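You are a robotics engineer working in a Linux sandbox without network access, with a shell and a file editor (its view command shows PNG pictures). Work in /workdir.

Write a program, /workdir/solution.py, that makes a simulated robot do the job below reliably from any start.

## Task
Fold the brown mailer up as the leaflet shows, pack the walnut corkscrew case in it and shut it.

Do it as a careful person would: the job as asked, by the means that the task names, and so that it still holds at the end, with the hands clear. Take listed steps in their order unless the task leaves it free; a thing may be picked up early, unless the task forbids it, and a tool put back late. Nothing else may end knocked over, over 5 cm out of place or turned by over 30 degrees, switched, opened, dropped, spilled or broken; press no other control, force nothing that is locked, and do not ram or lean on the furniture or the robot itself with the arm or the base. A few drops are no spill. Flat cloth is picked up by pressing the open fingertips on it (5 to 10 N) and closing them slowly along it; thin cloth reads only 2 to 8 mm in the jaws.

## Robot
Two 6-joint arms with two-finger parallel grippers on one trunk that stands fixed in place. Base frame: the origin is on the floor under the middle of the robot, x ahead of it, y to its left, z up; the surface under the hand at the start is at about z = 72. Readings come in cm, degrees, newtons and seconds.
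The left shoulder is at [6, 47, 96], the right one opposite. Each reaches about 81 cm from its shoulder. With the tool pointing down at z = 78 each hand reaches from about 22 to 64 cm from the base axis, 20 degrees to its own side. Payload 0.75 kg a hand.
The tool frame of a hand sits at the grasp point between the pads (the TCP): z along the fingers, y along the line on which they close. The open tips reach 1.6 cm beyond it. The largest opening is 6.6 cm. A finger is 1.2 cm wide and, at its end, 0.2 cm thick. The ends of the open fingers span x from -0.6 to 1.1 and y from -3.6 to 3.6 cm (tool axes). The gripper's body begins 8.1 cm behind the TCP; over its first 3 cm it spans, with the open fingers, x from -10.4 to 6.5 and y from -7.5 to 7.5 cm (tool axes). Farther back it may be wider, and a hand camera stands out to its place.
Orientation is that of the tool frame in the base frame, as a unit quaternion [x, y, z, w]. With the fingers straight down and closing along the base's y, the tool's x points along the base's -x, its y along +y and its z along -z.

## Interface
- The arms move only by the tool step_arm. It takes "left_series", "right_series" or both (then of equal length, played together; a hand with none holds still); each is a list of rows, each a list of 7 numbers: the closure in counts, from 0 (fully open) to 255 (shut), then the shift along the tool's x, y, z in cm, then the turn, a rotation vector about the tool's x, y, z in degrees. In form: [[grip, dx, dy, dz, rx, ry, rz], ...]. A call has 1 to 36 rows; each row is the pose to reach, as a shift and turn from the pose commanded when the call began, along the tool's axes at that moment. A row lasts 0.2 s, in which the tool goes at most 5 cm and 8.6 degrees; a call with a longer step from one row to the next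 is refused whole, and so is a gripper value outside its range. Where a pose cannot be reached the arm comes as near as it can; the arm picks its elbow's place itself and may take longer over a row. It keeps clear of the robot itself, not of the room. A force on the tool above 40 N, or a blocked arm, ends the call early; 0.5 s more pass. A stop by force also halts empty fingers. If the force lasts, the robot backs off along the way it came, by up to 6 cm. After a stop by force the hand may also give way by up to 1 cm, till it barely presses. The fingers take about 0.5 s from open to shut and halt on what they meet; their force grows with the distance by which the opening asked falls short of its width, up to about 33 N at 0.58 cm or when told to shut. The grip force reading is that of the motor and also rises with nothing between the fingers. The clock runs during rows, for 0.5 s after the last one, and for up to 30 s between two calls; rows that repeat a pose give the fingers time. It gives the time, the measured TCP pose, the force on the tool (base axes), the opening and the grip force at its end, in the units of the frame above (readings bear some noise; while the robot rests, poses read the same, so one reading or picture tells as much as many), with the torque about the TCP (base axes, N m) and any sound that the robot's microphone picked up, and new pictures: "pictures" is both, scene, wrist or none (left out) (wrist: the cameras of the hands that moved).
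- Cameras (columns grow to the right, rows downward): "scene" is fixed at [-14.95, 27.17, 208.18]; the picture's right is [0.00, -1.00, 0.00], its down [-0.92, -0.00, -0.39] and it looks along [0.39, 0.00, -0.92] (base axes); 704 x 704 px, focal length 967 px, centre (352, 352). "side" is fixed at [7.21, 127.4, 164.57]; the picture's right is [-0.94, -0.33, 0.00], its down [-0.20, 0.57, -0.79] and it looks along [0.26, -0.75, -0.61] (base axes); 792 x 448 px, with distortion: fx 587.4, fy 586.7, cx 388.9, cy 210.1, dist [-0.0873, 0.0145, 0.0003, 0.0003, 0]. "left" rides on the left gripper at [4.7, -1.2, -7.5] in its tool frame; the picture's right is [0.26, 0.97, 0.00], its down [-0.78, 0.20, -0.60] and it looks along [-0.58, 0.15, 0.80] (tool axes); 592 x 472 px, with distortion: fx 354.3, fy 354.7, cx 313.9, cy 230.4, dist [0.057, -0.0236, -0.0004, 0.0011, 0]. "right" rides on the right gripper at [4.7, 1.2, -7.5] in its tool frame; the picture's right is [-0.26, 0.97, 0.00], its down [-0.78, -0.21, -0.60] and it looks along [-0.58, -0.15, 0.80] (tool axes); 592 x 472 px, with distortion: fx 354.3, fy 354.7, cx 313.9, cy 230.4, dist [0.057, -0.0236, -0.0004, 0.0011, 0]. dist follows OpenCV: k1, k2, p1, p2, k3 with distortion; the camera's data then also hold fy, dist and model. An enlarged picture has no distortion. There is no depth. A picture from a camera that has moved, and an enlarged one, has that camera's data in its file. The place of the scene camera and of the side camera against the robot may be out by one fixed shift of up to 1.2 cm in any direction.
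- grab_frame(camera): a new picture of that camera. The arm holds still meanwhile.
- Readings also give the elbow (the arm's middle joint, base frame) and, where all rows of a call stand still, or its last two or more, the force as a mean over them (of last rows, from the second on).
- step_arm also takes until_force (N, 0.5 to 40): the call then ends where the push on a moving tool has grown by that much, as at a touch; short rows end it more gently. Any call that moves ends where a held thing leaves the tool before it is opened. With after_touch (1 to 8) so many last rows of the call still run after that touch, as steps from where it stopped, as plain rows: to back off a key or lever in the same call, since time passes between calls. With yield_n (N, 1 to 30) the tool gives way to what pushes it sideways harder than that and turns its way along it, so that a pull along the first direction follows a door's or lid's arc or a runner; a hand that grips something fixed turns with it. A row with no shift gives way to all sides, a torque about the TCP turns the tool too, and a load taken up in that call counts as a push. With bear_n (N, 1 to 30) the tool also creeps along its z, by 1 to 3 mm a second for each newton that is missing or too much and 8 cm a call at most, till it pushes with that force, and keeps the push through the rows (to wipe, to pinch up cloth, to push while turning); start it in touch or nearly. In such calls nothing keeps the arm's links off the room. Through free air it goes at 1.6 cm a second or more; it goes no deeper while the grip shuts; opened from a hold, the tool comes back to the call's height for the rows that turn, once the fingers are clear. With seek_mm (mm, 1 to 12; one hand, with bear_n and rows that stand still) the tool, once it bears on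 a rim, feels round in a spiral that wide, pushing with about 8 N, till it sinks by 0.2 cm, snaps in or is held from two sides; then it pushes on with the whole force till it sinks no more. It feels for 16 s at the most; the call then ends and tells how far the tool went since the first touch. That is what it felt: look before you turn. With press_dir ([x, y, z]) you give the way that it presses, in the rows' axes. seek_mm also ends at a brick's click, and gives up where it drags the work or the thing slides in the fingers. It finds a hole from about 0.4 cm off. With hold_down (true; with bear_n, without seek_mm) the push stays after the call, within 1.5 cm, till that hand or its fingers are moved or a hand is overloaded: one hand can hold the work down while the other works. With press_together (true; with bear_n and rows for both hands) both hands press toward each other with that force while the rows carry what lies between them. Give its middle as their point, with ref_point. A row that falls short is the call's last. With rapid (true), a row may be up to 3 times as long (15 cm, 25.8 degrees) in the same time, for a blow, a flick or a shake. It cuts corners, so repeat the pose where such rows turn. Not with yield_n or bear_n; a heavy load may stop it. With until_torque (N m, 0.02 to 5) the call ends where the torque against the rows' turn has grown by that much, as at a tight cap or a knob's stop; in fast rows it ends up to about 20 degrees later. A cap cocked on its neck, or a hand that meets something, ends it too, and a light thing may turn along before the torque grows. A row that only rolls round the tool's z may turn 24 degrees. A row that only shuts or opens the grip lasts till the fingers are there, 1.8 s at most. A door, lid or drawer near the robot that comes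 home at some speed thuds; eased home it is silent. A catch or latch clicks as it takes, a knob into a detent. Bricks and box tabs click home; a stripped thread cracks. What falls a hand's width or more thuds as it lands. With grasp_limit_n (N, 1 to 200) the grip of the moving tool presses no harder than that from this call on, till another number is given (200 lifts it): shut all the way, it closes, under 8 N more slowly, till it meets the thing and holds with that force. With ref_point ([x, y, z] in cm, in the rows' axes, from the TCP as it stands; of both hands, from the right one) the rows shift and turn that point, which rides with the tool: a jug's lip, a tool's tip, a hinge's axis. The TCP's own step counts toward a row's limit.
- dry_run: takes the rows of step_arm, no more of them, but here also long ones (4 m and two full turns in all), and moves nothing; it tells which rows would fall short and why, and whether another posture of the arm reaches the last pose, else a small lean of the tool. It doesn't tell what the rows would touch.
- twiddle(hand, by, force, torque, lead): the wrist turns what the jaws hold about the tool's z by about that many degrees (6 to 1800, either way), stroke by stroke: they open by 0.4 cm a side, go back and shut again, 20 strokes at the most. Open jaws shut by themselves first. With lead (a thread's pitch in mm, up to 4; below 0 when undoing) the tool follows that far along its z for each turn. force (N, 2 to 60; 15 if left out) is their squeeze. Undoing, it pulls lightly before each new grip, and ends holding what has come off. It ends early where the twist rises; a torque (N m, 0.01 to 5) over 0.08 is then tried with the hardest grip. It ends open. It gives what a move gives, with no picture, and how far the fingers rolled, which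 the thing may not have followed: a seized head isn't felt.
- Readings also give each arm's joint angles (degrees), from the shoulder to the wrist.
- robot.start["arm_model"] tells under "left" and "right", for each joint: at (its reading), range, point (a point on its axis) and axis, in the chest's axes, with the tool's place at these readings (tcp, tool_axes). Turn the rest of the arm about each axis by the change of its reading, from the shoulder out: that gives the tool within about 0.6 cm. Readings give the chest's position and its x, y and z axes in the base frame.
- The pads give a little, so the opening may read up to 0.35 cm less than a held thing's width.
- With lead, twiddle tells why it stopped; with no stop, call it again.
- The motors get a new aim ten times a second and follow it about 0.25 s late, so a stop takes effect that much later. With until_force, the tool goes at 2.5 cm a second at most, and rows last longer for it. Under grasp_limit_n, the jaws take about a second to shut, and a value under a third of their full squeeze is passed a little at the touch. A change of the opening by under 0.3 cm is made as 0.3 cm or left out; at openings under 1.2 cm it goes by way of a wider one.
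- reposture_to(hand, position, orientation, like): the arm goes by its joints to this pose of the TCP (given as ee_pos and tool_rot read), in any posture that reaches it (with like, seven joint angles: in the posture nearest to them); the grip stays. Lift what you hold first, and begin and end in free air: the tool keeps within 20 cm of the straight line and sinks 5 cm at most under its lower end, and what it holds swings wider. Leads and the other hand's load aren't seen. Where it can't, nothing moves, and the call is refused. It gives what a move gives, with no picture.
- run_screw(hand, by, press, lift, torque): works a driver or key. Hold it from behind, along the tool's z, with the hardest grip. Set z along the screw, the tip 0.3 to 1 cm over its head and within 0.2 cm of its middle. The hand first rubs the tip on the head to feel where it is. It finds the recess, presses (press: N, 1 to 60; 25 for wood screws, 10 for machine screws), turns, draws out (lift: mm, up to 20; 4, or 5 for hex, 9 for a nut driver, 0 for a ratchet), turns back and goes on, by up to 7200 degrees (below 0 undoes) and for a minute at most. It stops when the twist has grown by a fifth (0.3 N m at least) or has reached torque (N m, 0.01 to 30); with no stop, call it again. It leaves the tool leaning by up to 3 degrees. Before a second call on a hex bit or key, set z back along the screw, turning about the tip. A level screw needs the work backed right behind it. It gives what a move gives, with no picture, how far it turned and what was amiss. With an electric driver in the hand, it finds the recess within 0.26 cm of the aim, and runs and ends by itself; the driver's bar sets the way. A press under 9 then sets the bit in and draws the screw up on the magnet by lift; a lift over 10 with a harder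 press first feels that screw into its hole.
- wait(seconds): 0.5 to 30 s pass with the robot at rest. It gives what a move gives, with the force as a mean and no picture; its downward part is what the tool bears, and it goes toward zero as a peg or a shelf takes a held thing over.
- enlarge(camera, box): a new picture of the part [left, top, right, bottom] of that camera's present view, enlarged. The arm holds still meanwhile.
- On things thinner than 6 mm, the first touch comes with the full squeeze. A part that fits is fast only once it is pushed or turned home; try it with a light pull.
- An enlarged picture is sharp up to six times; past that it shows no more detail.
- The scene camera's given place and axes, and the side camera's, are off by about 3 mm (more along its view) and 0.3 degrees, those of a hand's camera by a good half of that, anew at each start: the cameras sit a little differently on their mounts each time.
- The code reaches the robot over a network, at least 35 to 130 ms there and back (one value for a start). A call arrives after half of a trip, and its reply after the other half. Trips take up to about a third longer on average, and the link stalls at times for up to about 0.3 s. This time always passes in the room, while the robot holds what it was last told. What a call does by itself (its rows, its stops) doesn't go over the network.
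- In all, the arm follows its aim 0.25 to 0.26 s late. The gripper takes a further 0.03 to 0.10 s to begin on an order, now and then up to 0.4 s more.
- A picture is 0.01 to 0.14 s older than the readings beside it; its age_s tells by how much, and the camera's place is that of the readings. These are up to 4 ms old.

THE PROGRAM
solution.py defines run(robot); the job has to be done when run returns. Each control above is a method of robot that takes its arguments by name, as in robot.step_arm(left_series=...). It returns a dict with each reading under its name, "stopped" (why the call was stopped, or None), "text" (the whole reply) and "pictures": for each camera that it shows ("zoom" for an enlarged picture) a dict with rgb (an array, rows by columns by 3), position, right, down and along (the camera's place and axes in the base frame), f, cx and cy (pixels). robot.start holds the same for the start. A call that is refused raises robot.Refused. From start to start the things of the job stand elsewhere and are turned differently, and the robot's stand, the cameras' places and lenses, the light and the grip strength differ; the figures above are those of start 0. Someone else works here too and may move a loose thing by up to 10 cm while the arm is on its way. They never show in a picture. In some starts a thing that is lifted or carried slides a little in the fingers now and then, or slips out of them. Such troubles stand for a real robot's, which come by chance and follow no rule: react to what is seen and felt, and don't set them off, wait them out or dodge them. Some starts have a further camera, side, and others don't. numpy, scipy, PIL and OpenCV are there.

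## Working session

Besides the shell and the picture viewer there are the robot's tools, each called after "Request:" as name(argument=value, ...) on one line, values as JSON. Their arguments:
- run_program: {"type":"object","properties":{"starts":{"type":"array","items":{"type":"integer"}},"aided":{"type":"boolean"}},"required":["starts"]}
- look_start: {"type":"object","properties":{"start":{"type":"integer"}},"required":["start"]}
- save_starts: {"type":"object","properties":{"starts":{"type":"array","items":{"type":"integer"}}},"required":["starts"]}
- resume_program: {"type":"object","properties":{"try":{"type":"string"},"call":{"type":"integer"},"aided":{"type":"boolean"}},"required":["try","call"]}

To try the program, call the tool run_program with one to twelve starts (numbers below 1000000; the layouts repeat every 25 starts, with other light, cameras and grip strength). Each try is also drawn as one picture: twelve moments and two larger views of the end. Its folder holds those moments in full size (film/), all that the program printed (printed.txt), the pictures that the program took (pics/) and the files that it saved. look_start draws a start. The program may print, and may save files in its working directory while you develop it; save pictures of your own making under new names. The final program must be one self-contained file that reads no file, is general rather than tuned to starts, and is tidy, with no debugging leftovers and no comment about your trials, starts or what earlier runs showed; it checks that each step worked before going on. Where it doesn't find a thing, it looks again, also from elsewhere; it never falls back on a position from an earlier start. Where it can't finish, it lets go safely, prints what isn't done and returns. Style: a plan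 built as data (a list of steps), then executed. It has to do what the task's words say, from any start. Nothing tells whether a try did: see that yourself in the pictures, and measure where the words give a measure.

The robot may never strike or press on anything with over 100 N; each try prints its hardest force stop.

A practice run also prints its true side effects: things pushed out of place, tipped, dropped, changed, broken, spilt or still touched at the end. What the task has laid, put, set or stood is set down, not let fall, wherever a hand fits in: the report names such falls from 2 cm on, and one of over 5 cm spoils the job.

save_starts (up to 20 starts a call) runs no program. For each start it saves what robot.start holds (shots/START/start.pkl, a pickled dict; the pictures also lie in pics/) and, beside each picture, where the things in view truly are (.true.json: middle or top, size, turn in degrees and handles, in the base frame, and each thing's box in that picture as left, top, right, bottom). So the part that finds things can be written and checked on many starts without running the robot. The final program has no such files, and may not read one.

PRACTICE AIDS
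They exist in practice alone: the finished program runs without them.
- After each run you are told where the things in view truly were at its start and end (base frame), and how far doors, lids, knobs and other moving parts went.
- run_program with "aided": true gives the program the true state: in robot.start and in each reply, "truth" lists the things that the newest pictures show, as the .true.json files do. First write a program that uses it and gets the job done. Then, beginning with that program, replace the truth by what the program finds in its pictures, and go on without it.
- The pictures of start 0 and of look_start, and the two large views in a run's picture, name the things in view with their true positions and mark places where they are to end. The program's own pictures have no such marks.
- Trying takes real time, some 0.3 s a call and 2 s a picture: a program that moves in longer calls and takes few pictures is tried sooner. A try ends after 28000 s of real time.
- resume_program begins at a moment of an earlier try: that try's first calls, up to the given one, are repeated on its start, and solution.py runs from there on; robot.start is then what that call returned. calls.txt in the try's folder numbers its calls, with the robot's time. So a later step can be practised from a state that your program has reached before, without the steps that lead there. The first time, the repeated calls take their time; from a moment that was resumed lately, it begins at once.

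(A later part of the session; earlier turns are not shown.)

```bash
cd /workdir && cat src/a_geom.py src/b_arm.py src/c_model.py src/c_room.py
```

```text
import re
from collections import Counter, namedtuple
from contextlib import suppress
from functools import partial
from math import acos, atan2, cos, degrees, hypot, radians, sin

import cv2
import numpy as np
from scipy.ndimage import map_coordinates
from scipy.optimize import least_squares
from scipy.spatial import cKDTree
from scipy.spatial.transform import Rotation

TABLE = 72.0
OPEN = 6.6      # largest opening of the jaws
TIP = np.array([0.25, 0, 1.6])      # the middle of the fingers' ends, in the tool's frame
CASE = (12.5, 4.8, 2.8)
HANDS = ("left", "right")
SIDE = {"left": -1, "right": 1}


class Failed(Exception):
    """A step did not work and cannot be made good."""


# ---------------------------------------------------------------- geometry

def unit(v):
    v = np.asarray(v, float)
    return v / np.linalg.norm(v)


def wrap(a, period=360.0):
    return (a + period / 2) % period - period / 2


def rot(vec):
    """Rotation matrix of a rotation vector in degrees."""
    return cv2.Rodrigues(np.radians(np.asarray(vec, float)))[0]


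def rotvec(R):
    return np.degrees(Rotation.from_matrix(R).as_rotvec())


def rot_y(a):
    c, s = cos(radians(a)), sin(radians(a))
    return np.array([[c, 0, s], [0, 1, 0], [-s, 0, c]])


def rot_z(a):
    c, s = cos(radians(a)), sin(radians(a))
    return np.array([[c, -s, 0], [s, c, 0], [0, 0, 1]])


def pose(p=(0, 0, 0), R=np.eye(3)):
    T = np.eye(4)
    T[:3, :3], T[:3, 3] = R, p
    return T


def inv(T):
    return pose(-T[:3, :3].T @ T[:3, 3], T[:3, :3].T)


def apply(T, points):
    return np.asarray(points, float) @ T[:3, :3].T + T[:3, 3]


def nudge(x):
    """Pose of a shift and a rotation vector."""
    return pose(x[:3], rot(x[3:6]))


def flat(x, y, yaw):
    """Pose of a thing that lies on the table."""
    return pose((x, y, TABLE), rot_z(yaw))


def yaw_of(T):
    return degrees(atan2(T[1, 0], T[0, 0]))


def aim(heading, lean, roll=0.0):
    """Tool axes: fingers down, leaning towards a heading; at roll 0 the jaws close across the heading."""
    return rot_z(heading) @ rot_y(180 - lean) @ rot_z(roll)


def blend(A, B, s):
    return pose(A[:3, 3] + s * (B[:3, 3] - A[:3, 3]), A[:3, :3] @ rot(s * rotvec(A[:3, :3].T @ B[:3, :3])))


def apart(A, B):
    """Distance and angle between two poses."""
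    return np.linalg.norm(A[:3, 3] - B[:3, 3]), np.linalg.norm(rotvec(A[:3, :3].T @ B[:3, :3]))


# ---------------------------------------------------------------- the arms

STIFFNESS = 100 * np.array([70, 300, 260, 20, 40, 15])      # of the joints, in N cm for each radian


class Arm:
    """Kinematics of one arm, with the errors of its readings."""

    load = np.zeros((0, 3))     # points of what the hand carries, in the tool's frame

    def __init__(self, hand, start):
        model = start["arm_model"][hand]
        point = np.array(model["point"]) + start["chest position"]
        self.hand, self.side = hand, SIDE[hand]
        self.shoulder = point[1]
        upper = point[3] - point[1]
        self.upper = np.linalg.norm(upper)
        self.crook = degrees(acos(upper[2] / self.upper)) * np.sign(upper[0]) - model["at"][1]
        self.fore = np.linalg.norm(point[5] - point[3])
        self.tool = np.linalg.norm(np.array(model["tcp"]) + start["chest position"] - point[5])
        self.range = np.delete(model["range"], 2, 0) + [2.0, -2.0]
        self.offset = np.zeros(6)       # true joint angles less the readings
        self.shift = np.zeros(3)        # true place of the shoulder less the nominal one
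        self.mount = np.zeros(6)        # error of the hand camera's mount
        self.take(start)
        self.commanded = self.read.copy()
        self.goal = self.q.copy()       # readings that the last move aimed at
        self.drag = np.zeros(6)         # the way that each joint last moved
        self.lag = np.array([0.11, 0.65, 0.43, 0.16, 0.23, 0.16])   # degrees by which friction holds each joint back
        self.sag = np.array([0, 0.03, -0.04, 0, 0.08, 0])           # degrees by which each rests off its command
        self.opening = OPEN             # the opening last asked for
        self.braced = False             # while the hand holds the work down, its joints are not led anew

    def take(self, reply):
        self.read = pose(reply[self.hand + "_ee_pos"], Rotation.from_quat(reply[self.hand + "_tool_rot"]).as_matrix())
        self.q = np.delete(reply[self.hand + "_joint angles"], 2).astype(float)
        self.gap = reply[self.hand + "_finger_gap"]
        self.force = np.array(reply[self.hand + "_wrist_force"])

    def links(self, q):
        """Elbow, wrist and tool pose at nominal joint angles."""
        waist = rot_z(self.side * q[0])
        fore = waist @ rot_y(q[1] + q[2])
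        R = fore @ rot_z(self.side * q[3]) @ rot_y(q[4]) @ rot_z(self.side * q[5])
        elbow = self.shoulder + self.upper * (waist @ rot_y(q[1] + self.crook))[:, 2]
        wrist = elbow + self.fore * fore[:, 2]
        return elbow, wrist, pose(wrist + self.tool * R[:, 2], R)

    def forward(self, q):
        return self.links(q)[2]

    def true_at(self, q, read=None):
        """Where the tool truly is at these readings."""
        T = pose(self.shift) @ self.forward(q + self.offset)
        return T if read is None else T @ inv(self.forward(q)) @ read

    def true(self):
        return self.true_at(self.q, self.read)

    def loaded(self, T, force):
        """The pose to ask for so that the fingertips, held at T, push with a force."""
        q = self.reach(T)
        tip = apply(T, TIP)
        levers = np.array([apply(self.true_at(q + 0.01 * e), TIP) - tip for e in np.eye(6)]) / radians(0.01)
        return self.true_at(q + np.degrees(levers @ force / STIFFNESS))

    def lead(self, q):
        """Joint angles to ask for so that the arm comes to rest at q; the shoulder's share grows with the reach."""
        _, wrist, T = self.links(q)
        extra = (np.linalg.norm(((wrist + T[:3, 3]) / 2 - self.shoulder)[:2]) - 35) * np.eye(6)[1]
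        return q + (self.lag + 0.0105 * extra) * self.drag - self.sag - 0.028 * extra

    def learn(self):
        """Put the miss at the end of a move through free air down to friction and sag."""
        q = self.solve(self.true())
        if q is not None and abs(self.q[4]) > 12:
            miss = np.clip(q - self.goal, -0.8, 0.8)
            self.sag = self.sag + 0.5 * miss
            self.lag = np.clip(self.lag - 0.08 * miss * self.drag, 0.05, 1.3)

    def joints(self, T):
        """Readings at which the tool is truly at T or stretched towards it, whatever the joints' ranges."""
        w = T[:3, 3] - self.tool * T[:3, 2] - self.shoulder - self.shift
        d = np.clip(np.linalg.norm(w), 12, self.upper + self.fore - 0.1)
        heading, drop = degrees(atan2(w[1], w[0])), degrees(atan2(hypot(w[0], w[1]), w[2]))
        lift = drop - degrees(acos((self.upper ** 2 + d * d - self.fore ** 2) / (2 * self.upper * d))) - self.crook
        fore = drop + degrees(acos((self.fore ** 2 + d * d - self.upper ** 2) / (2 * self.fore * d)))
        M = (rot_z(heading) @ rot_y(fore)).T @ T[:3, :3]
        return np.array([self.side * heading, lift, fore - lift, self.side * degrees(atan2(M[1, 2], M[0, 2])),
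                         degrees(acos(np.clip(M[2, 2], -1, 1))), self.side * degrees(atan2(M[2, 1], -M[2, 0]))]) - self.offset

    def bounds(self):
        """The joints' ranges, short of a straight elbow."""
        low, high = self.range.T.copy()
        low[2] = self.crook + 19 - self.offset[2]
        return low, high

    def solve(self, T):
        """Readings at which the tool is truly at T, or None where it is out of reach."""
        q, (low, high) = self.joints(T), self.bounds()
        return q if np.all(q > low) and np.all(q < high) else None

    def reach(self, T):
        """Readings for a pose; at the end of the arm's range the hand leans a little about its fingertips."""
        def miss(q):
            E = inv(T) @ self.true_at(q)
            return np.r_[100 * (apply(E, TIP) - TIP), rotvec(E[:3, :3])]

        q = self.solve(T)
        if q is None:
            fit = least_squares(miss, np.clip(self.joints(T), *self.bounds()), bounds=self.bounds(), max_nfev=30)
            q = fit.x
            if np.linalg.norm(fit.fun) > 12:
                raise Failed(f"the {self.hand} hand cannot reach {np.round(T[:3, 3], 1)}")
        return q


class Rig:
    """Both arms."""

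    clicks = 0      # how many have been heard

    def __init__(self, robot):
        self.robot = robot
        self.arms = {h: Arm(h, robot.start) for h in HANDS}
        self.reply = robot.start

    def take(self, reply):
        self.reply = reply
        self.clicks += "click" in reply["text"]
        for arm in self.arms.values():
            arm.take(reply)
        return reply

    def swing_path(self, hand, corners):
        """Joint readings, one set a row, along straight lines in joint space."""
        arm = self.arms[hand]
        path = [arm.goal]
        for q in corners:
            start = path[-1]
            fine = [arm.forward(start + s * (q - start)) for s in np.linspace(0, 1, 13)]
            far, turn = 12 * np.max([apart(A, B) for A, B in zip(fine, fine[1:])], 0)
            n = max(2, int(np.ceil(max(far / 4.2, turn / 7.2, np.abs(q - start).max() / 10))))
            path += [start + (q - start) * i / n for i in range(1, n + 1)]
        return path[1:]

    @staticmethod
    def bridge(start, row):
        """As many rows as it takes to get from poses to a row."""
        n = 1 + int(max(np.max(np.divide(apart(start[h], T), (4.9, 8.4))) for h, (T, _) in row.items()))
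        return [{h: (blend(start[h], T, (k + 1) / n), gap) for h, (T, gap) in row.items()} for k in range(n)]

    def rows(self, paths, gaps):
        """For each row and hand the pose to command and the opening; each joint is led by its friction."""
        n = max(len(p) for p in paths.values())
        rows = [{h: (self.arms[h].commanded, self.arms[h].opening) for h in paths}]
        for i in range(n):
            last, row = rows[-1], {}
            for hand, path in paths.items():
                arm, q = self.arms[hand], path[min(i, len(path) - 1)]
                if not arm.braced:
                    arm.drag = np.clip(arm.drag + (q - arm.goal) / 0.15, -1, 1)
                if gaps.get(hand) is not None:
                    arm.opening = float(np.clip(np.broadcast_to(gaps[hand], n)[i], 0, OPEN))
                arm.goal = q
                row[hand] = arm.forward(arm.lead(q)), arm.opening
            rows += self.bridge({h: T for h, (T, _) in last.items()}, row)
        return rows[1:]

    def play(self, paths, gaps=None, free=False, **options):
        """Play joint paths together; gaps gives the jaws' opening row by row."""
        rows = self.rows(paths, gaps if isinstance(gaps, dict) else dict.fromkeys(paths, gaps))
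        while rows:
            series = {}
            for hand in paths:
                arm, part = self.arms[hand], [row[hand] for row in rows[:36]]
                steps = [(inv(arm.commanded) @ T, gap) for T, gap in part]
                series[hand + "_series"] = [[round(255 * (1 - gap / OPEN)), *map(float, T[:3, 3]), *map(float, rotvec(T[:3, :3]))]
                                            for T, gap in steps]
                arm.commanded = part[-1][0]
            self.take(self.robot.step_arm(**series, **options))
            why = self.cut_short()
            if "left the tool" in why and not any(len(self.arms[h].load) for h in paths):
                done = int(re.search(r"row (\d+)", why).group(1))
                for hand in paths:
                    self.arms[hand].commanded = self.arms[hand].read
                rows = self.bridge({h: self.arms[h].read for h in paths}, rows[done - 1]) + rows[done:]
                continue
            if why:
                for hand in paths:
                    arm = self.arms[hand]
                    arm.goal, arm.commanded, arm.drag = arm.q.copy(), arm.read.copy(), np.zeros(6)
                raise Failed(why)
            rows = rows[36:]
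        for hand in paths if free else ():
            self.arms[hand].learn()
        return True

    def move(self, ways, speed=12.0, gaps=None, spin=32.0, **options):
        """Move the hands together along straight lines through true poses; gaps: one opening, or one for each pose."""
        ways = {h: [self.arms[h].true_at(self.arms[h].goal)] + (w if isinstance(w, list) else [w]) for h, w in ways.items()}
        gaps = gaps if isinstance(gaps, dict) else dict.fromkeys(ways, gaps)
        stages = {h: np.r_[self.arms[h].opening, g] for h, g in gaps.items() if np.ndim(g)}
        paths, openings = {h: [self.arms[h].goal] for h in ways}, {h: [] for h in stages}
        for k in range(1, len(ways[min(ways)])):
            far, turn = np.max([apart(w[k - 1], w[k]) for w in ways.values()], 0)
            shut = max([abs(s[k] - s[k - 1]) for s in stages.values()], default=0)
            n = max(1, int(np.ceil(max(far / speed, turn / spin, shut / speed) / 0.2 - 0.05)))
            for hand, way in ways.items():
                for i in range(1, n + 1):
                    paths[hand].append(self.arms[hand].reach(blend(way[k - 1], way[k], i / n)))
            for hand, s in stages.items():
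                openings[hand] += list(np.linspace(s[k - 1], s[k], n + 1)[1:])
        return self.play({h: p[1:] for h, p in paths.items()}, {**gaps, **openings}, **options)

    def swing(self, goals, gap=None):
        """Move the hands through free air to true poses."""
        return self.play({h: self.swing_path(h, [self.arms[h].reach(T)]) for h, T in goals.items()}, gap, free=True)

    def rest(self, hands, rows=1, gap=None, **options):
        return self.play({h: [self.arms[h].goal] * rows for h in hands}, gap, **options)

    def withdraw(self, hand, back):
        """From wherever a hand has been stopped, open it a little and draw it up, and back by a share of that."""
        arm = self.arms[hand]
        grip, up = round(255 * (1 - min(arm.gap + 1.5, OPEN) / OPEN)), arm.commanded[2, :3]
        relief = inv(arm.commanded) @ arm.read
        rows = [[grip, *map(float, relief[:3, 3] + s * (up - [0, 0, back])), 0, 0, 0] for s in (0, 0, 0, 0.3, 0.7, 1.5, 2.5, 3.5, 4.5)]
        self.take(self.robot.step_arm(**{hand + "_series": rows}, grasp_limit_n=200))
        arm.commanded = arm.read.copy() if self.cut_short() else arm.commanded @ pose(rows[-1][1:4])
        arm.goal, arm.drag, arm.opening = arm.q.copy(), np.zeros(6), OPEN * (1 - grip / 255)
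        return not self.cut_short()

    def cut_short(self):
        return self.reply["stopped"] or ("a pose was out of reach" if "out of reach" in self.reply["text"] else "")

    def settle(self, hand):
        """Make the robot's commanded pose that of the last move again."""
        arm = self.arms[hand]
        turn = Rotation.from_matrix(arm.commanded[:3, :3]).as_quat()
        self.take(self.robot.reposture_to(hand=hand, position=arm.commanded[:3, 3].tolist(), orientation=turn.tolist(),
                                          like=np.insert(arm.goal, 2, 0).tolist()))


# ---------------------------------------------------------------- the mailer
# Its frame: X to the right, Y towards the lid, z up from the table, the origin under the middle of the base.

CARD = 0.3      # thickness of the board
WALL = 4.8      # height of the walls over their creases
MIRROR_X, MIRROR_Y = np.diag([-1.0, 1, 1, 1]), np.diag([1.0, -1, 1, 1])


def both_halves(half):
    return half + [(-x, y) for x, y in half[::-1]]


def list_panels():
    """Each panel: its parent, a point and the direction of its crease, and its outline when flat."""
    ear = [(8.48, 5.48), (12.9, 5.48), (13.28, 5.87), (13.28, 8.2), (10.75, 9.65), (8.48, 9.78)]
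    panels = {
        "base": (None, (0, 0), (1, 0), both_halves([(8.84, -5.15), (8.84, 5.15)])),
        "front": ("base", (0, -5.15), (-1, 0),
                  both_halves([(0.3, -8.9), (0.9, -9.35), (1.07, -9.95), (8.6, -9.95), (8.6, -5.15)])),
        "back": ("base", (0, 5.15), (1, 0), both_halves([(8.6, 5.15), (8.6, 9.95)])),
        "lid": ("back", (0, 9.95), (1, 0), both_halves([(7.8, 9.95), (7.8, 19.9)])),
        "tuck": ("lid", (0, 19.9), (1, 0),
                 both_halves([(7.27, 19.9), (7.27, 22.1), (7.1, 22.95), (6.68, 23.56), (6.05, 24), (5.2, 24.15)]))}
    for hand, s in SIDE.items():
        for name, parent, x, outline in (
                ("front ear", "front", 8.48, [(x, -y) for x, y in ear[::-1]]),
                ("back ear", "back", 8.48, ear),
                ("outer", "base", 8.84, [(8.84, -5.33), (13.64, -5.33), (13.64, 5.33), (8.84, 5.33)]),
                ("top", hand + " outer", 13.64, [(13.64, -4.92), (14.31, -4.9), (14.31, 4.9), (13.64, 4.92)]),
                ("inner", hand + " top", 14.31, [(14.31, -4.9), (18.97, -4.62), (18.97, 4.62), (14.31, 4.9)]),
                ("wing", "lid", 7.7, [(7.7, 10.2), (8.4, 10.35), (9.2, 10.8), (10, 11.7), (10.8, 13), (11.63, 14.45),
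                                      (11.63, 17.9), (7.7, 19.33)])):
            panels[f"{hand} {name}"] = (parent, (s * x, 0), (0, -s), [(s * x, y) for x, y in outline[::s]])
    return panels


PANELS = list_panels()


def panel_poses(angles):
    """For each panel, the motion that takes it from the flat blank to its place at these fold angles."""
    poses = {None: np.eye(4)}
    for name, (parent, point, axis, _) in PANELS.items():
        R, p = rot(np.r_[axis, 0] * angles.get(name, 0.0)), np.r_[point, CARD / 2]
        poses[name] = poses[parent] @ pose(p - R @ p, R)
    return poses


def on_panel(name, angles, x, y, z=0.0):
    """Where a point of the flat blank lies at these fold angles."""
    return apply(panel_poses(angles)[name], (x, y, z))


# ---------------------------------------------------------------- ways through free air

def block(low, high, step=1.3):
    """Points on the faces of a box."""
    grid = np.stack(np.meshgrid(*[np.linspace(a, b, max(2, int((b - a) / step) + 2)) for a, b in zip(low, high)]), -1)
    grid = grid.reshape(-1, 3)
    return grid[((grid == low) | (grid == high)).any(1)]


def sheet(outline, step=0.7):
    """Points all over a panel."""
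    corners = np.float32(outline)
    grid = np.stack(np.meshgrid(*[np.arange(a, b, step) for a, b in zip(corners.min(0), corners.max(0))]), -1).reshape(-1, 2)
    inner = [p for p in grid if cv2.pointPolygonTest(corners, tuple(map(float, p)), False) > 0]
    rim = [a + (b - a) * s for a, b in zip(corners, np.roll(corners, -1, 0))
           for s in np.arange(0, 1, step / np.linalg.norm(b - a))]
    return np.c_[np.array(inner + rim), np.full(len(inner + rim), CARD / 2)]


SHEETS = {name: sheet(panel[3]) for name, panel in PANELS.items()}
GRIPPER = np.vstack([block((-3, -7.5, -11), (3.5, 7.5, -8.1)), block((-4, -4, -24), (4, 4, -11), 2.5),
                     block((-11.5, -2.8, -14), (-3, 2.8, -8.5), 1.8), block((3, -3, -10), (6.5, 3, -6.5), 1.8)])
FINGER = np.array([(0.25 + x * min(0.55 + 0.26 * d, 2.5), y * min(0.2 + 0.36 * d, 2.8), 1.6 - d)
                   for d in np.arange(0, 9.7, 0.8) for x in (-1, 0, 1) for y in (0, 1)])


CASE_POINTS = block((-6.25, -2.4, 0), (6.25, 2.4, 2.8), 1.0)


def hand_points(gap):
    finger = FINGER + (0, gap / 2, 0)
    return np.vstack([GRIPPER, finger, finger * (1, -1, 1)])


def card_points(angles):
    poses = panel_poses(angles)
    return np.vstack([apply(poses[name], points) for name, points in SHEETS.items()])


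def find_route(arm, goal, gap, obstacles, room=2.0):
    """Joint readings of the corners of a short way to a goal that keeps the hand clear of obstacles, table and trunk."""
    shape, tree = np.vstack([hand_points(gap), arm.load]), cKDTree(obstacles)

    def clearance(q):
        P = apply(arm.true_at(q), shape)
        trunk = np.hypot(np.maximum(P[:, 0] - 16.5, 0), np.maximum(P[:, 2] - 89.5, 0))
        return min(tree.query(P, distance_upper_bound=room)[0].min(), P[:, 2].min() - TABLE, trunk.min(), room)

    def length(a, b):
        far, turn = apart(places[a], places[b])
        return far + 0.3 * max(turn, 0.7 * np.abs(nodes[a] - nodes[b]).max())

    def margin(a, b):
        if (a, b) not in margins:
            steps = np.linspace(0, 1, int(length(a, b) / 1.3) + 3)[1:-1 if b == 1 else None]
            margins[a, b] = 0.0
            for s in steps:
                wanted = min(room, (ends[0] + 0.15 * s * length(a, b)) if a == 0 else room,
                             (ends[1] + 0.15 * (1 - s) * length(a, b)) if b == 1 else room)
                margins[a, b] = min(margins[a, b], clearance(nodes[a] + s * (nodes[b] - nodes[a])) - wanted)
        return margins[a, b]

    nodes, margins = [arm.goal, goal], {}
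    ends, places = [clearance(q) - 0.1 for q in nodes], [arm.true_at(q) for q in nodes]
    if margin(0, 1) == 0:
        return [goal]
    groups = [[], [], []]
    for group, T in zip(groups, (places[0], arm.true_at((arm.goal + goal) / 2), places[1])):
        for shift in [(x, -arm.side * y, z) for x in (0, -5, 5) for y in (0, 6, 14) for z in (0, 5, 11, 18)]:
            q = arm.solve(pose(shift) @ T)
            if q is not None and q[4] > 10 and clearance(q) == room:
                group.append(len(nodes))
                nodes.append(q)
                places.append(pose(shift) @ T)
    routes = [(0, k, 1) for k in range(2, len(nodes))] + [(0, a, b, 1) for a in groups[0] for b in groups[2]] + [(0, 1)]
    routes.sort(key=lambda r: sum(length(a, b) + 2 for a, b in zip(r, r[1:])))
    best, least = (0, 1), margin(0, 1)
    for route in routes:
        legs = sorted(zip(route, route[1:]), key=lambda leg: (leg not in margins, min(leg)))
        if all(margin(*leg) > least for leg in legs):
            best, least = route, min(margin(*leg) for leg in legs)
        if least == 0 or len(margins) > 250:
            break
    return [nodes[k] for k in best[1:]]
```

```bash
cd /workdir && cat src/f_job.py
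```

```text
# ---------------------------------------------------------------- folding
# Poses are written for the right hand in the mailer's frame; the left hand takes their mirror images.

LEFT, RIGHT, BOTH = ("left",), ("right",), HANDS
DEEPEST = 152   # degrees to which a crease can be folded


def tips(point, R, y=0.0, x=0.25):
    """Tool pose that puts a spot of the fingers' ends at a point."""
    return pose(np.asarray(point, float) - R @ [x, y, 1.6], R)


def back_off(T, by):
    return T @ pose((0, 0, -by))


def raised(T, by):
    return pose((0, 0, by)) @ T


def turn_about(T, point, vec):
    R = rot(vec)
    return pose(np.asarray(point) - R @ point, R) @ T


def side_folds(outer, roll):
    """Angles of a side flap's three creases; the one nearer the base takes most of the roll."""
    top = np.interp(roll, [0, 24, 100, 130, 180], [0, 13, 88, 100, 90])
    return {"right outer": outer, "right top": top, "right inner": roll - top}


def other(hand):
    return HANDS[hand == "left"]


def mirrored(hand, T):
    return T if hand == "right" else MIRROR_X @ T @ MIRROR_Y


def poke(arm, point):
    """Tool pose with the fingertips on a point, leaning away from the shoulder as far as the reach demands."""
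    ray = (point - arm.shoulder)[:2]
    lean = degrees(np.arcsin(np.clip((np.linalg.norm(ray) - 55) / 21.6, 0.1, 0.8)))
    return tips(point, aim(degrees(atan2(ray[1], ray[0])), lean, 90 * arm.side))


BLANK_SPOTS = [(s * x, y, CARD) for s in (-1, 1)
               for x, y in ((11, 0), (5, 0), (0, 0), (3, -4), (4, 7.5), (0, 12.5), (5, 15), (0, 18))]
WALL_TOP = tips((8.8, 0, 5.1), aim(180, 40, 180), x=-0.3)
CASE_GRASPS = [tips((0, 0, 0.7 + 0.01 * lean), aim(0, lean)) for lean in range(6, 37, 5)]


class Job:
    """The robot's skills, and what it knows of the mailer and the case."""

    def __init__(self, robot):
        self.rig = Rig(robot)
        self.eyes = Eyes(self.rig)
        self.box = self.case = None     # poses of the mailer and of the case, while that is outside it
        self.grasp = None               # the tool's pose in the frame of the case that it holds
        self.packed = False             # whether the case has been seen in the mailer
        self.seen = dict.fromkeys(CREASES, 0.0)     # the creases' angles at the last look
        self.angles = dict(self.seen)               # and as the step since should have left them
        self.edge = None                # y of the table's right edge
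        self.holder = None              # the hand that holds the mailer, with its pose and push
        self.surveyed = {}              # where the blank lay when each arm was calibrated
        self.nudged = False             # whether the back wall has been set upright since it was last strained
        self.slack = 1.0                # share of the usual tolerance for the mailer's place
        self.felt = set()               # the hands that have felt the blank's height

    def world(self, hand, T):
        return self.box @ mirrored(hand, T)

    def here(self, hand):
        return mirrored(hand, inv(self.box) @ self.rig.arms[hand].true())

    def go(self, hands, way, speed=12.0, gaps=None, force=None, **options):
        """Move through poses; force: what the fingertips are to push with, one for all poses or one for each."""
        way = way if isinstance(way, list) else [way]
        forces = np.broadcast_to(0.0 if force is None else force, (len(way), 3))
        ways = {h: [self.rig.arms[h].loaded(self.world(h, T), self.box[:3, :3] @ (F * [SIDE[h], 1, 1]))
                    for T, F in zip(way, forces)] for h in hands}
        return self.rig.move(ways, speed, gaps, **options)

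    def obstacles(self, hand):
        """Points of what a hand has to keep clear of."""
        rest = self.rig.arms[other(hand)]
        things = [apply(self.box, card_points(self.angles)), apply(rest.true(), hand_points(rest.gap))]
        if self.case is not None and not len(self.rig.arms[hand].load):
            things.append(apply(self.case, CASE_POINTS))
        return np.vstack(things)

    def travel(self, hand, T, gap=None):
        """Go through free air to a pose in the base frame."""
        arm = self.rig.arms[hand]
        corners = find_route(arm, arm.reach(T), max(arm.opening, gap or 0), self.obstacles(hand))
        return self.rig.play({hand: self.rig.swing_path(hand, corners)}, gap, free=True)

    def swing(self, hands, T, gap=None):
        for hand in hands:
            self.travel(hand, self.world(hand, T), gap)

    def park(self):
        """Let go of the mailer and take the hands out of the camera's way."""
        for hand, arm in sorted(self.rig.arms.items(), key=lambda item: item[1].braced):
            if arm.braced:
                self.let_go()
            if apart(arm.true(), parked(hand))[0] > 3:
                self.travel(hand, parked(hand))

    def lift_off(self, hands, by=6):
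        here = {h: raised(self.rig.arms[h].true(), 0.8) for h in hands}
        self.rig.move({h: [T, back_off(T, by)] for h, T in here.items()}, 10, free=True)

    def dwell(self, seconds):
        self.rig.take(self.rig.robot.wait(seconds=seconds))

    def observe(self, creases):
        """Find the mailer and the case in the scene camera's pictures."""
        full = self.eyes.grab()
        if max(self.angles.values()) < 5 and not creases:
            self.box = self.eyes.find_blank(full, first=self.box is None)
        else:
            if self.angles["back"] > 20:
                creases += ("lid",) if self.locked("left") else ("back", "lid")
            changed = max(abs(self.seen[name] - a) for name, a in self.angles.items()) > 15
            guesses = [self.angles, self.seen] if changed else [self.angles]
            self.box, self.angles = self.eyes.find_mailer(full, self.box, guesses, [name for name in CREASES if name in creases])
        self.seen = dict(self.angles)
        if self.edge is None:
            self.edge = find_table_edge(full)
        if not self.packed:
            self.place_case(Evidence(full, self.box[:3, 3]).find_case())

    def place_case(self, case):
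        """Take note of where the case has been seen, if it has."""
        if case is not None:
            self.packed = self.locked("left") and np.all(np.abs(apply(inv(self.box) @ case, CASE_POINTS)[:, :2]) < (8.5, 5.5))
            self.case = None if self.packed else case

    def look(self, *creases):
        """Bring what is known up to date; where the mailer is not made out, try again with the hands elsewhere."""
        for ahead in (16, 0):
            with suppress(Failed):
                return self.observe(creases)
            self.rig.swing({hand: parked(hand, ahead) for hand in HANDS})
        self.observe(creases)

    def seek_case(self):
        """Look for the case with the right hand's camera, in the mailer and then over the table."""
        arm = self.rig.arms["right"]
        for spot in [self.box[:3, 3]] + [np.array([x, y, TABLE]) for x, y in ((54, -12), (54, 4), (42, -14))]:
            ray = unit((spot - arm.shoulder) * [1, 1, 0])
            T = pose(spot - 13 * ray + [0, 0, 27], aim(degrees(atan2(ray[1], ray[0])) / 2, 0))
            if not self.case_known() and arm.solve(T) is not None:
                self.travel("right", T, OPEN)
                self.place_case(self.eyes.from_hand("right", spot).find_case())

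    def unmoved(self, far, turn):
        """Look again and tell whether the mailer still lies where it did."""
        before = self.box
        self.park()
        self.look()
        return np.all(np.array(apart(before, self.box)) < (far, turn))

    def survey(self, hand):
        """Calibrate an arm by what its camera sees of the flat blank."""
        self.surveyed.pop(hand, None)
        self.eyes.sights[hand] = []
        for T in survey_poses(self.rig.arms[hand], self.box):
            self.rig.swing({hand: T})
            self.eyes.sight(hand, self.box)
        if self.unmoved(0.3, 1) and len(self.eyes.sights[hand]) >= 3:
            self.surveyed[hand] = self.box

    def feel(self, hand):
        """Correct the arm's height by touching the blank."""
        self.hold(hand, tips((2, 0, CARD), aim(180, 25, 180), x=-0.3), force=12)
        self.rig.arms[hand].shift[2] -= np.clip(apply(self.here(hand), (-0.3, 0, 1.6))[2] - CARD + 0.05, -0.5, 0.5)
        if self.unmoved(2, 10):
            self.felt.add(hand)

    def rub(self, ways, gap, press, check=None):
        """Set the fingertips on a thing and slide it over the table."""
        arms, pushed = {h: self.rig.arms[h] for h in ways}, {}
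        for hand, way in ways.items():
            self.travel(hand, raised(way[0], 5), gap)
            steps = np.diff([apply(T, TIP) for T in way[:1] + way], axis=0)
            steps /= np.linalg.norm(steps, axis=1)[:, None] + 0.1
            outward = max(steps[-1] @ unit((way[0][:3, 3] - arms[hand].shoulder) * [1, 1, 0]), 0)
            pushes = press * (1 - 0.45 * outward) * (0.5 * steps - [0, 0, 1])      # going outward, the joints' friction adds to it
            pushed[hand] = [arms[hand].loaded(T, F) for T, F in zip(way, pushes)]
        if check:
            check()
        self.rig.move({h: raised(way[0], 0.7) for h, way in ways.items()}, 9, free=True)
        self.rig.move({h: way[:1] + way for h, way in pushed.items()}, 5)
        self.rig.move({h: [raised(arm.true(), z) for z in (-0.3, 1, 6)] for h, arm in arms.items()}, 6)

    def drag(self, goal, press):
        """Slide the blank towards a pose under both hands, or under the left alone till the right can reach it."""
        def track(spot):
            return np.array([apply(B, spot) for B in poses])

        def reach(hand, spot):
            return np.linalg.norm((track(spot) - self.rig.arms[hand].shoulder)[:, :2], axis=1).max()

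        def strain(spots):
            span = (track(spots["left"]) - track(spots["right"]))[:, 1].min() if len(spots) > 1 else 19
            return 4 * max(19 - span, 0) + sum(max(reach(h, p) - 50, 0) + 3 * max(30 - track(p)[:, 0].min(), 0)
                                               + 0.02 * np.linalg.norm(p) for h, p in spots.items())

        goal = pose(goal[:3, 3], self.box[:3, :3] @ rot_z(np.clip(yaw_of(inv(self.box) @ goal), -45, 45)))
        poses = [blend(self.box, goal, s) for s in np.linspace(0, 1.1, 9)]      # the fingers slip a little
        spots = min(({"left": a, "right": b} for a in BLANK_SPOTS for b in BLANK_SPOTS), key=strain)
        if reach("right", spots["right"]) > 64:
            poses = [pose(B[:3, 3], self.box[:3, :3]) for B in poses]
            spots = min(({"left": a} for a in BLANK_SPOTS), key=strain)
        self.rub({h: [poke(self.rig.arms[h], point) for point in track(p)] for h, p in spots.items()}, 0, press)
        self.box = poses[-2]

    def hold(self, hand, T, gap=OPEN, force=14):
        """Hold the mailer down with the fingertips."""
        self.swing((hand,), back_off(T, 9), gap)
        self.go((hand,), back_off(T, 0.7), 9, free=True)
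        self.go((hand,), [T, T], 3, force=[(0, 0, -3), (0, 0, -force)])
        self.holder = (hand, self.world(hand, T), force)
        self.rig.arms[hand].braced = True
        self.note("held", (hand,))

    def let_go(self):
        """End the hold on the mailer."""
        (hand, T, _), self.holder = self.holder, None
        self.rig.arms[hand].braced = False
        if self.rig.arms[hand].opening > 1:
            self.lift_off((hand,), 9)
        else:
            gap = 2.5 if T[2, 3] < TABLE + 10 else 4
            self.rig.move({hand: [T, T, T, raised(T, 6)]}, 9, [0, gap, gap, gap], free=True)

    def stroke(self, hand, way, speed=6.0):
        """Work through stations of pose, opening and push, while the holding hand takes the reaction."""
        pushes = [self.box[:3, :3] @ (np.array(F) * [SIDE[hand], 1, 1]) for _, _, F in way]
        ways = {hand: [self.rig.arms[hand].loaded(self.world(hand, T), F) for (T, _, _), F in zip(way, pushes)]}
        gaps = {hand: [gap for _, gap, _ in way]}
        if self.holder:
            helper, T, force = self.holder
            ways[helper] = [self.rig.arms[helper].loaded(T, F * [-0.8, -0.8, 0] - [0, 0, force]) for F in pushes]
        self.rig.move(ways, speed, gaps)

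    def catch(self, hand, station):
        """Set a fingertip on the table by a flap's edge, press it against the edge and begin to lift, slowly."""
        T, gap, push = station
        push = np.array(push) * [1, 1, 0]
        outside = pose(-0.8 * unit(push)) @ T
        self.swing((hand,), raised(outside, 7), gap)
        self.go((hand,), raised(outside, 0.5), 9, free=True)
        way = [(outside, gap, (0, 0, -5))] + [(P, gap, s * push - [0, 0, down]) for P, s, down in (
            (outside, 0.3, 3), (outside, 0.7, 3), (T, 0.7, 3), (T, 1, 3), (T, 1, 3), (T, 1, 1.5), (T, 1, 0))]
        self.stroke(hand, way + [(raised(T, z), gap, push) for z in (0.1, 0.25)], 2.5)

    def raise_front(self, hand):
        """Lift the wall's edge on one corner of a fingertip, roll the other corner in under it and push the wall over."""
        def station(a, load=1.0, tilt=16, turn=0):
            R = rot_y(tilt) @ aim(np.interp(a, [25, 60], [97, 90]) + turn, np.interp(a, [80, 130], [5.5, 12]), 90)
            gap = np.interp(a, [50, 100], [OPEN, 3])
            if a < 82:
                point = on_panel("front", {"front": a}, 6, -9.95) - (0, 0, np.interp(a, [40, 70], [0, 0.9]))
            else:
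                point = on_panel("front", {"front": a}, 6, -8.85)
            push = np.interp(a, [25, 45, 62, 90, 130, 150], [9, 7, 6.3, 6, 4.5, 3]) * np.array([np.interp(a, [15, 60], [0.2, -0.25]), 1, 0])
            down = np.interp(a, [0, 4, 15, 40, 80, 130, 150], [0, -4, -4, 0, 0, 4.5, 6])
            return tips(point, R, -gap / 2, np.interp(a, [60, 82], [0.85, 0])), gap, load * (push - [0, 0, down])

        self.hold(other(hand), tips((1.2, 4.5, CARD), aim(180, 37, 180), x=-0.3), force=13)
        start = max(self.angles["front"], 16)
        if start < 20:
            self.catch(hand, station(0, 1, 0, -16))
            self.stroke(hand, [station(a, 1, 0, -16) for a in (4, 6, 8, 10, 12)], 2.5)
            self.note("lifted", (hand,))
            self.stroke(hand, [station(13, 1, 8, -16), station(14, 1, 16, -16), station(14)], 2.5)
            self.note("rolled", (hand,))
        else:
            T = pose((0, -1.2, 0)) @ station(start)[0]
            self.swing((hand,), raised(T, 6), OPEN)
            self.go((hand,), T, 9, free=True)
        self.stroke(hand, [station(a) for a in np.linspace(start, 60, 9)] if start < 60 else [station(start)], 3)
        self.note("half", (hand,))
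        self.stroke(hand, [station(a) for a in np.linspace(max(start, 60), DEEPEST, 13)[1:]], 4)
        self.note("over", (hand,))
        self.dwell(10)
        self.note("dwelt", (hand,))
        self.stroke(hand, [station(a, s) for a, s in ((140, 0.3), (122, 0.2), (105, 0.1), (88, 0), (72, 0))], 8)
        self.angles.update({"front": 87, "left front ear": -15, "right front ear": -15})
< truncated lines 294-467 >
..., [clamp(0, self.rig.arms[hand].gap)], 3)
        T = station(90, 180)[0]
        self.stroke(hand, [(T, 2.4, (0, 0, 0))] * 2 + [(raised(T, 7), 2.4, (0, 0, 0))], 9)
        folds = {"outer": 46, "top": 42, "inner": 68}
        if self.rig.clicks > clicks:
            folds = {"outer": 90, "top": 82, "inner": 97, "front ear": 90, "back ear": 90}
            self.angles["front"] = 90
        self.angles.update({f"{hand} {name}": a for name, a in folds.items()})
        self.nudged &= self.rig.clicks > clicks or self.locked(other(hand))
        self.note("off", (hand,))

    def nudge_back(self, hand):
        """Push the lid forward by its wing, so that the back wall rests as upright as it can."""
        def station(a):
            return tips(on_panel("lid", {"back": a}, 9.5, 15.5), aim(186, 50, 90), 0, 1.0), 0, (0, 0, 0)

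        self.grip_front(other(hand))
        self.swing((hand,), back_off(station(68)[0], 6), 0)
        self.go((hand,), station(68)[0], 9, free=True)
        self.stroke(hand, [station(a) for a in (80, 90, 100)], 6)
        self.note("nudged", (hand,))
        self.nudged, self.angles["back"] = True, 88
        self.stroke(hand, [station(90), station(78), (back_off(station(78)[0], 6), 0, (0, 0, 0))], 8)
        self.note("off", (hand,))

    def slide(self, goal):
        """Slide the mailer to another place by its front wall."""
        self.grip_front("right" if max(self.box[1, 3], goal[1, 3]) < 9 and self.angles["right wing"] < 30 else "left")
        hand, T, force = self.holder
        arm, moved = self.rig.arms[hand], goal @ inv(self.box) @ T
        arm.braced = False
        self.rig.move({hand: [T, moved]}, 6)
        held = self.rig.arms[hand].loaded(moved, np.array([0, 0, -force]))
        self.rig.move({hand: [held, held]}, 3)
        arm.braced, self.box, self.holder = True, goal, (hand, moved, force)

    def bring(self, goal):
        """Move the mailer to a place, by whatever hold it offers at this stage."""
        press, self.slack = 11 * self.slack, 1.0
        if self.angles["front"] < 70:
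            self.drag(goal, press)
        elif self.angles["left wing"] < 30:
            self.slide(goal)
        else:
            poses = [blend(self.box, goal, s) for s in np.linspace(0, 1, 6)]
            self.rub({h: [B @ mirrored(h, WALL_TOP) for B in poses] for h in HANDS}, OPEN, press)
            self.box = goal

    def stands_at(self, place):
        return np.all(np.r_[np.abs(place - self.box)[:2, 3], apart(self.box, place)[1]] / (1.2, 2.2, 5) < self.slack)

    def taken_ground(self, place):
        """Places on the table that the mailer and the right hand need for the work."""
        card = card_points(self.angles)[::3]
        swept = [apply(blend(self.box, place, s), card)[:, :2] for s in np.linspace(0, 1, 8)]
        return cKDTree(np.vstack(swept + [np.mgrid[20:x, -32:y].reshape(2, -1).T for x, y in ((47, 0), (52, -12))]))

    @staticmethod
    def room(ground, case):
        return ground.query(apply(case, CASE_POINTS[CASE_POINTS[:, 2] == 0])[:, :2])[0].min()

    def case_clear(self, place):
        return self.room(self.taken_ground(place), self.case) > 1.0

    def case_spots(self, place):
        """Places on the table at which the case is out of the way, the best first."""
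        ground, shoulder = self.taken_ground(place), self.rig.arms["right"].shoulder
        spots = [flat(x, y, yaw) for x in range(54, 64) for y in np.arange(max(self.edge + 3.8, -20), -4) for yaw in (0, 20)]
        return sorted(spots, key=lambda T: 0.1 * (np.linalg.norm(T[:3, 3] - shoulder) + T[1, 3]) - min(self.room(ground, T), 3))

    def in_reach(self, T):
        arm = self.rig.arms["right"]
        return arm.solve(pose(1.2 * unit(T[:3, 3] - arm.shoulder)) @ T) is not None

    def case_grasps(self, case):
        """The case's frame turned to point away from the arm, and the poses in it from which it can be taken."""
        if case[:3, 0] @ (case[:3, 3] - self.rig.arms["right"].shoulder) < 0:
            case = case @ pose(R=rot_z(180))
        grasps = [G for G in CASE_GRASPS if self.in_reach(case @ G)]
        card = cKDTree(apply(self.box, card_points(self.angles))) if grasps else None
        return case, [G for G in grasps if card.query(apply(case @ G, GRIPPER))[0].min() > 1]

    def pull_case(self):
        """Draw the case under the fingertips to the nearest place at which it can be taken."""
        ground = cKDTree(apply(self.box, card_points(self.angles))[:, :2])
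        shifts = sorted(((x, y, 0) for x in range(-14, 9) for y in range(-16, 5) if hypot(x, y) > 2), key=np.linalg.norm)
        spots = (pose(shift) @ self.case for shift in shifts if self.case[1, 3] + shift[1] > self.edge + 4.5)
        spot = next((T for T in spots if self.room(ground, T) > 1.5 and len(self.case_grasps(T)[1]) > 3), None)
        if spot is None:
            raise Failed("there is no place at which the case can be taken")
        along = unit(spot[:3, 3] - self.case[:3, 3])
        points = np.linspace(self.case[:3, 3] - along, spot[:3, 3], 8) + (0, 0, CASE[2])
        self.rub({"right": [poke(self.rig.arms["right"], p) for p in points]}, 0, 12, partial(self.check_case, 1.8))
        self.case = spot

    def check_case(self, within):
        if not self.eyes.from_hand("right", self.case[:3, 3]).shows_case(self.case, within):
            self.case = None
            raise Failed("the case is no longer where it was seen")

    def take_case(self, case, grasp):
        arm = self.rig.arms["right"]
        self.case, self.grasp = case, grasp
        self.travel("right", raised(case @ grasp, 6), OPEN)
        self.check_case(0.8)
        self.rig.move({"right": case @ grasp}, 8, free=True)
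        self.rig.rest(RIGHT, 3, 0)
        self.note("took", RIGHT)
        if abs(arm.gap - CASE[1] + 0.15) > 0.4:
            raise Failed("the jaws did not close on the case")
        arm.load = apply(inv(grasp), CASE_POINTS)
        self.rig.move({"right": raised(case @ grasp, 2.5)}, 8)

    def set_case(self, spot):
        arm, T = self.rig.arms["right"], spot @ self.grasp
        self.travel("right", raised(T, 2.5))
        self.rig.move({"right": [raised(T, 0.4), arm.loaded(T, np.array([0, 0, -3.0]))]}, 5)
        arm.load, self.case = Arm.load, spot
        self.rig.rest(RIGHT, 3, OPEN)
        self.note("set", RIGHT)
        self.rig.move({"right": raised(T, 6)}, 9, free=True)

    def move_case(self, place):
        spots, (case, grasps) = self.case_spots(place), self.case_grasps(self.case)
        for spot in spots[:12]:
            for grasp in grasps:
                if self.in_reach(spot @ grasp):
                    self.take_case(case, grasp)
                    return self.set_case(spot)
        self.pull_case()

    def pack(self):
        def held(y, z, tilt):
            return turn_about(pose((0, y, z), rot_z(180)), (0, y - 2.4, z), (tilt, 0, 0)) @ self.grasp

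        case, grasps = self.case_grasps(self.case)
        if not grasps:
            return self.pull_case()
        self.take_case(case, grasps[0])
        self.swing(RIGHT, pose((17, 0, 0)) @ held(-2.5, 8.5, 16))
        self.go(RIGHT, held(-2.5, 8, 16), 15, free=True)
        self.note("above", RIGHT)
        self.go(RIGHT, [held(-1.2, 5.3, 16), held(0.1, 2, 16), held(0.5, 0.5, 16)], 5)
        self.note("in", RIGHT)
        self.go(RIGHT, [held(0.5, CARD, 16), held(0.3, CARD, 10)], 3, force=(0, 0, -3))
        self.note("down", RIGHT)
        self.rig.arms["right"].load, self.case = Arm.load, None
        self.rig.rest(RIGHT, 3, 5.6)
        self.note("open", RIGHT)
        self.go(RIGHT, [held(0.3, 1, 10), held(-0.5, 3, 16), held(-3, 7, 16)], 8, free=True)
        self.note("off", RIGHT)

    def grip_tuck(self, hand):
        slope = self.angles["back"] + self.angles["lid"] + self.angles["tuck"] - 90
        T = tips(on_panel("tuck", self.angles, 4, 21.2, CARD / 2), rot((slope, 0, 0)) @ aim(180, 16, 180))
        self.grip(hand, T, back_off(T, 6), 5, 8)

    def fold_wing(self, hand):
        def station(w, load=1.0):
            folds, marks = {**self.angles, "right wing": w}, [0, 45, 90, 125, 155]
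            forward = np.interp(w, marks, [-12, -5, 8, 20, 32]) + folds["back"] + folds["lid"] - 90
            R = rot((forward, 0, 0)) @ aim(180, np.interp(w, marks, [28, 25, 20, 12, 6]), 90)
            x, y = np.interp(w, marks, [0.85, 0.8, 0.25, -0.3, -0.3]), np.interp(w, marks, [0, 0.2, 0.25, 0.2, 0.1])
            push = load * np.interp(w, [0, 15], [1, 4.4]) * panel_poses(folds)["right wing"][:3, 2]
            return tips(on_panel("right wing", folds, 10.9, 16.7), R, y, x), 0, push

        self.grip_tuck(other(hand))
        T = pose((0, 1.2, 0)) @ station(0)[0]
        self.swing((hand,), back_off(T, 7), 0)
        self.go((hand,), T, 9, free=True)
        self.stroke(hand, [station(w) for w in np.linspace(0, 155, 14)], 5)
        self.note("over", (hand,))
        self.dwell(2.5)
        T = station(75)[0]
        self.stroke(hand, [station(w, 0) for w in (140, 120, 100, 75)] + [(back_off(T, 7), 0, (0, 0, 0))], 9)
        self.angles[hand + " wing"] = 97
        self.note("off", (hand,))

    def fold_tuck(self):
        """Take the tuck flap by its end and roll the hand about its crease."""
        def station(t, forward=1.0):
            folds = {**self.angles, "lid": np.interp(forward * t, [0, 30], [self.angles["lid"], 10]), "tuck": t}
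            R = rot((folds["back"] + folds["lid"] + t - 90, 0, 0)) @ aim(180, 72, 180)
            return tips(on_panel("tuck", folds, 5.2, 21.9, CARD / 2), R)

        self.hold("left", WALL_TOP, force=12)
        T = station(self.angles["tuck"], 0)
        self.swing(RIGHT, back_off(T, 6), 5)
        self.go(RIGHT, T, 9, free=True)
        self.rig.rest(RIGHT, 4, 0)
        self.note("gripped", RIGHT)
        self.go(RIGHT, [station(t) for t in np.linspace(10, 106, 13)], 6, force=(0, 0, -1.5), spin=24)
        self.note("over", RIGHT)
        self.dwell(7)
        self.note("dwelt", RIGHT)
        self.go(RIGHT, [station(t, f) for t, f in ((95, 0.3), (85, 0.2), (75, 0.15), (66, 0.1), (58, 0))], 6, spin=24)
        self.note("back", RIGHT)
        self.go(RIGHT, [station(58, 0)] * 2 + [back_off(station(58, 0), 5)], 9, 3, free=True)
        self.angles.update(lid=7, tuck=50)
        self.note("off", RIGHT)

    def close_lid(self):
        """Fold the tuck under one fingertip, pinch the corner of lid and tuck, carry it in and press the lid home."""
        def corner(lid, tuck):
            """The fingertips' spots on the tuck and the lid, and the two creases."""
            folds = {**self.angles, "lid": lid, "tuck": tuck}
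            return [on_panel(name, folds, 0, y) for name, y in (("tuck", 22.4), ("lid", 17.4), ("lid", 19.9), ("lid", 9.95))]

        def hand(tilt):
            return rot((tilt, 0, 0)) @ aim(180, np.interp(tilt, [5, 30], [26, 12]))

        def pushing(share, tuck, gap, tilt, moment):
            lid = rest + share * give
            spot, _, *creases = corner(lid, tuck)
            moments = moment, min(19, 3 * share * give, 0.9 * give)
            force = np.linalg.solve([np.cross([1, 0, 0], spot - crease)[1:] for crease in creases], moments)
            return tips(spot, hand(lid + tilt), gap / 2, 0.75), gap, np.r_[0, force]

        def pinching(lid, tuck, along):
            front, rear, *_ = corner(lid, tuck)
            gap, tilt = np.linalg.norm(front - rear), lid + tuck / 2 - 90
            return tips(front, hand(tilt), gap / 2, 0.75), gap, rot((lid, 0, 0)) @ [0, -2.8, -along]

        def pressing(lid, gap, tilt, down):
            return tips(corner(lid, 90)[1], hand(tilt), -gap / 2, 0.75), gap, (0, 0, -down)

        self.hold("left", WALL_TOP, force=12)
        rest, tuck = self.angles["lid"], self.angles["tuck"]
        give = np.clip(50 - rest, 2, 21)    # degrees by which the lid yields to the push on the tuck
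        T, gap, _ = pushing(0, tuck, 4.6, -3, 0)
        T = pose((0, 0.5, 0.5)) @ T
        self.swing(RIGHT, raised(T, 3), gap)
        self.go(RIGHT, T, 9, free=True)
        self.note("at", RIGHT)
        self.stroke("right", [pushing(*w) for w in (
            (0.15, tuck + 6, 4.6, -7, 3), (0.25, max(72, tuck + 9), 4.6, -12, 10), (0.5, 84, 4.6, -21, 13),
            (0.7, 91, 4.5, -29, 15), (0.9, 98, 4.2, -35, 15), (1, 103, 3.8, -38, 15))], 3)
        self.note("pushed", RIGHT)
        self.stroke("right", [pinching(rest + give + 2, 108, 5), pinching(rest + give + 4, 114, 3)], 2)
        self.note("pinched", RIGHT)
        self.stroke("right", [pinching(a, 114, 2.5) for a in np.linspace(rest + give + 4, 80, 9)[1:]], 4)
        self.note("entered", RIGHT)
        self.stroke("right", [pressing(79, 3.6, 30, 4), pressing(81, 5, 12, 5), pressing(86, 5, 8, 8), pressing(91, 5, 8, 12)], 3)
        self.note("pressed", RIGHT)
        self.dwell(10)
        self.stroke("right", [pressing(91, 5, 8, 3), pressing(88, 5, 8, 0), pressing(82, 5, 8, 0)], 1.5)
        self.angles.update(lid=90, tuck=90)
        self.lift_off(RIGHT, 8)
        self.note("off", RIGHT)

    def press_lid(self):
        """Press the lid home at its front edge."""
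        def station(lid):
            return tips(on_panel("lid", {**self.angles, "lid": lid}, 0, 19.2), aim(180, 15))

        self.swing(RIGHT, raised(station(self.angles["lid"]), 4), 0)
        self.go(RIGHT, raised(station(self.angles["lid"]), 0.4), 8, free=True)
        self.go(RIGHT, [station(91)] * 2, 3, force=[(0, 0, -4), (0, 0, -14)])
        self.note("pressed", RIGHT)
        self.dwell(8)
        self.angles.update(lid=90, tuck=90)
        self.go(RIGHT, [station(91), station(87), raised(station(87), 5)], 4)
        self.note("off", RIGHT)

    def locked(self, hand):
        return self.angles[hand + " outer"] > 80 and self.angles[hand + " top"] + self.angles[hand + " inner"] > 150

    def case_known(self):
        return self.packed or self.case is not None

    def recover(self):
        """After a mishap: put down what is held, let go and draw both hands back."""
        right = self.rig.arms["right"]
        self.holder, self.slack = None, 0.6
        with suppress(Failed, self.rig.robot.Refused):
            if len(right.load) and right.gap > CASE[1] - 0.6:
                self.rig.move({"right": raised(right.true(), 4)}, 6)
                self.set_case(self.case)
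        right.load = Arm.load
        for _ in range(3):
            with suppress(Failed, self.rig.robot.Refused):
                for hand, arm in sorted(self.rig.arms.items(), key=lambda item: item[1].braced):
                    arm.braced = False
                    if arm.true()[2, 3] < TABLE + 25 and not self.rig.withdraw(hand, 1):
                        self.rig.withdraw(hand, 0)
                self.park()
                for hand in HANDS:
                    self.rig.settle(hand)
                return

    def note(self, tag, hands, y=0):
        pass
```

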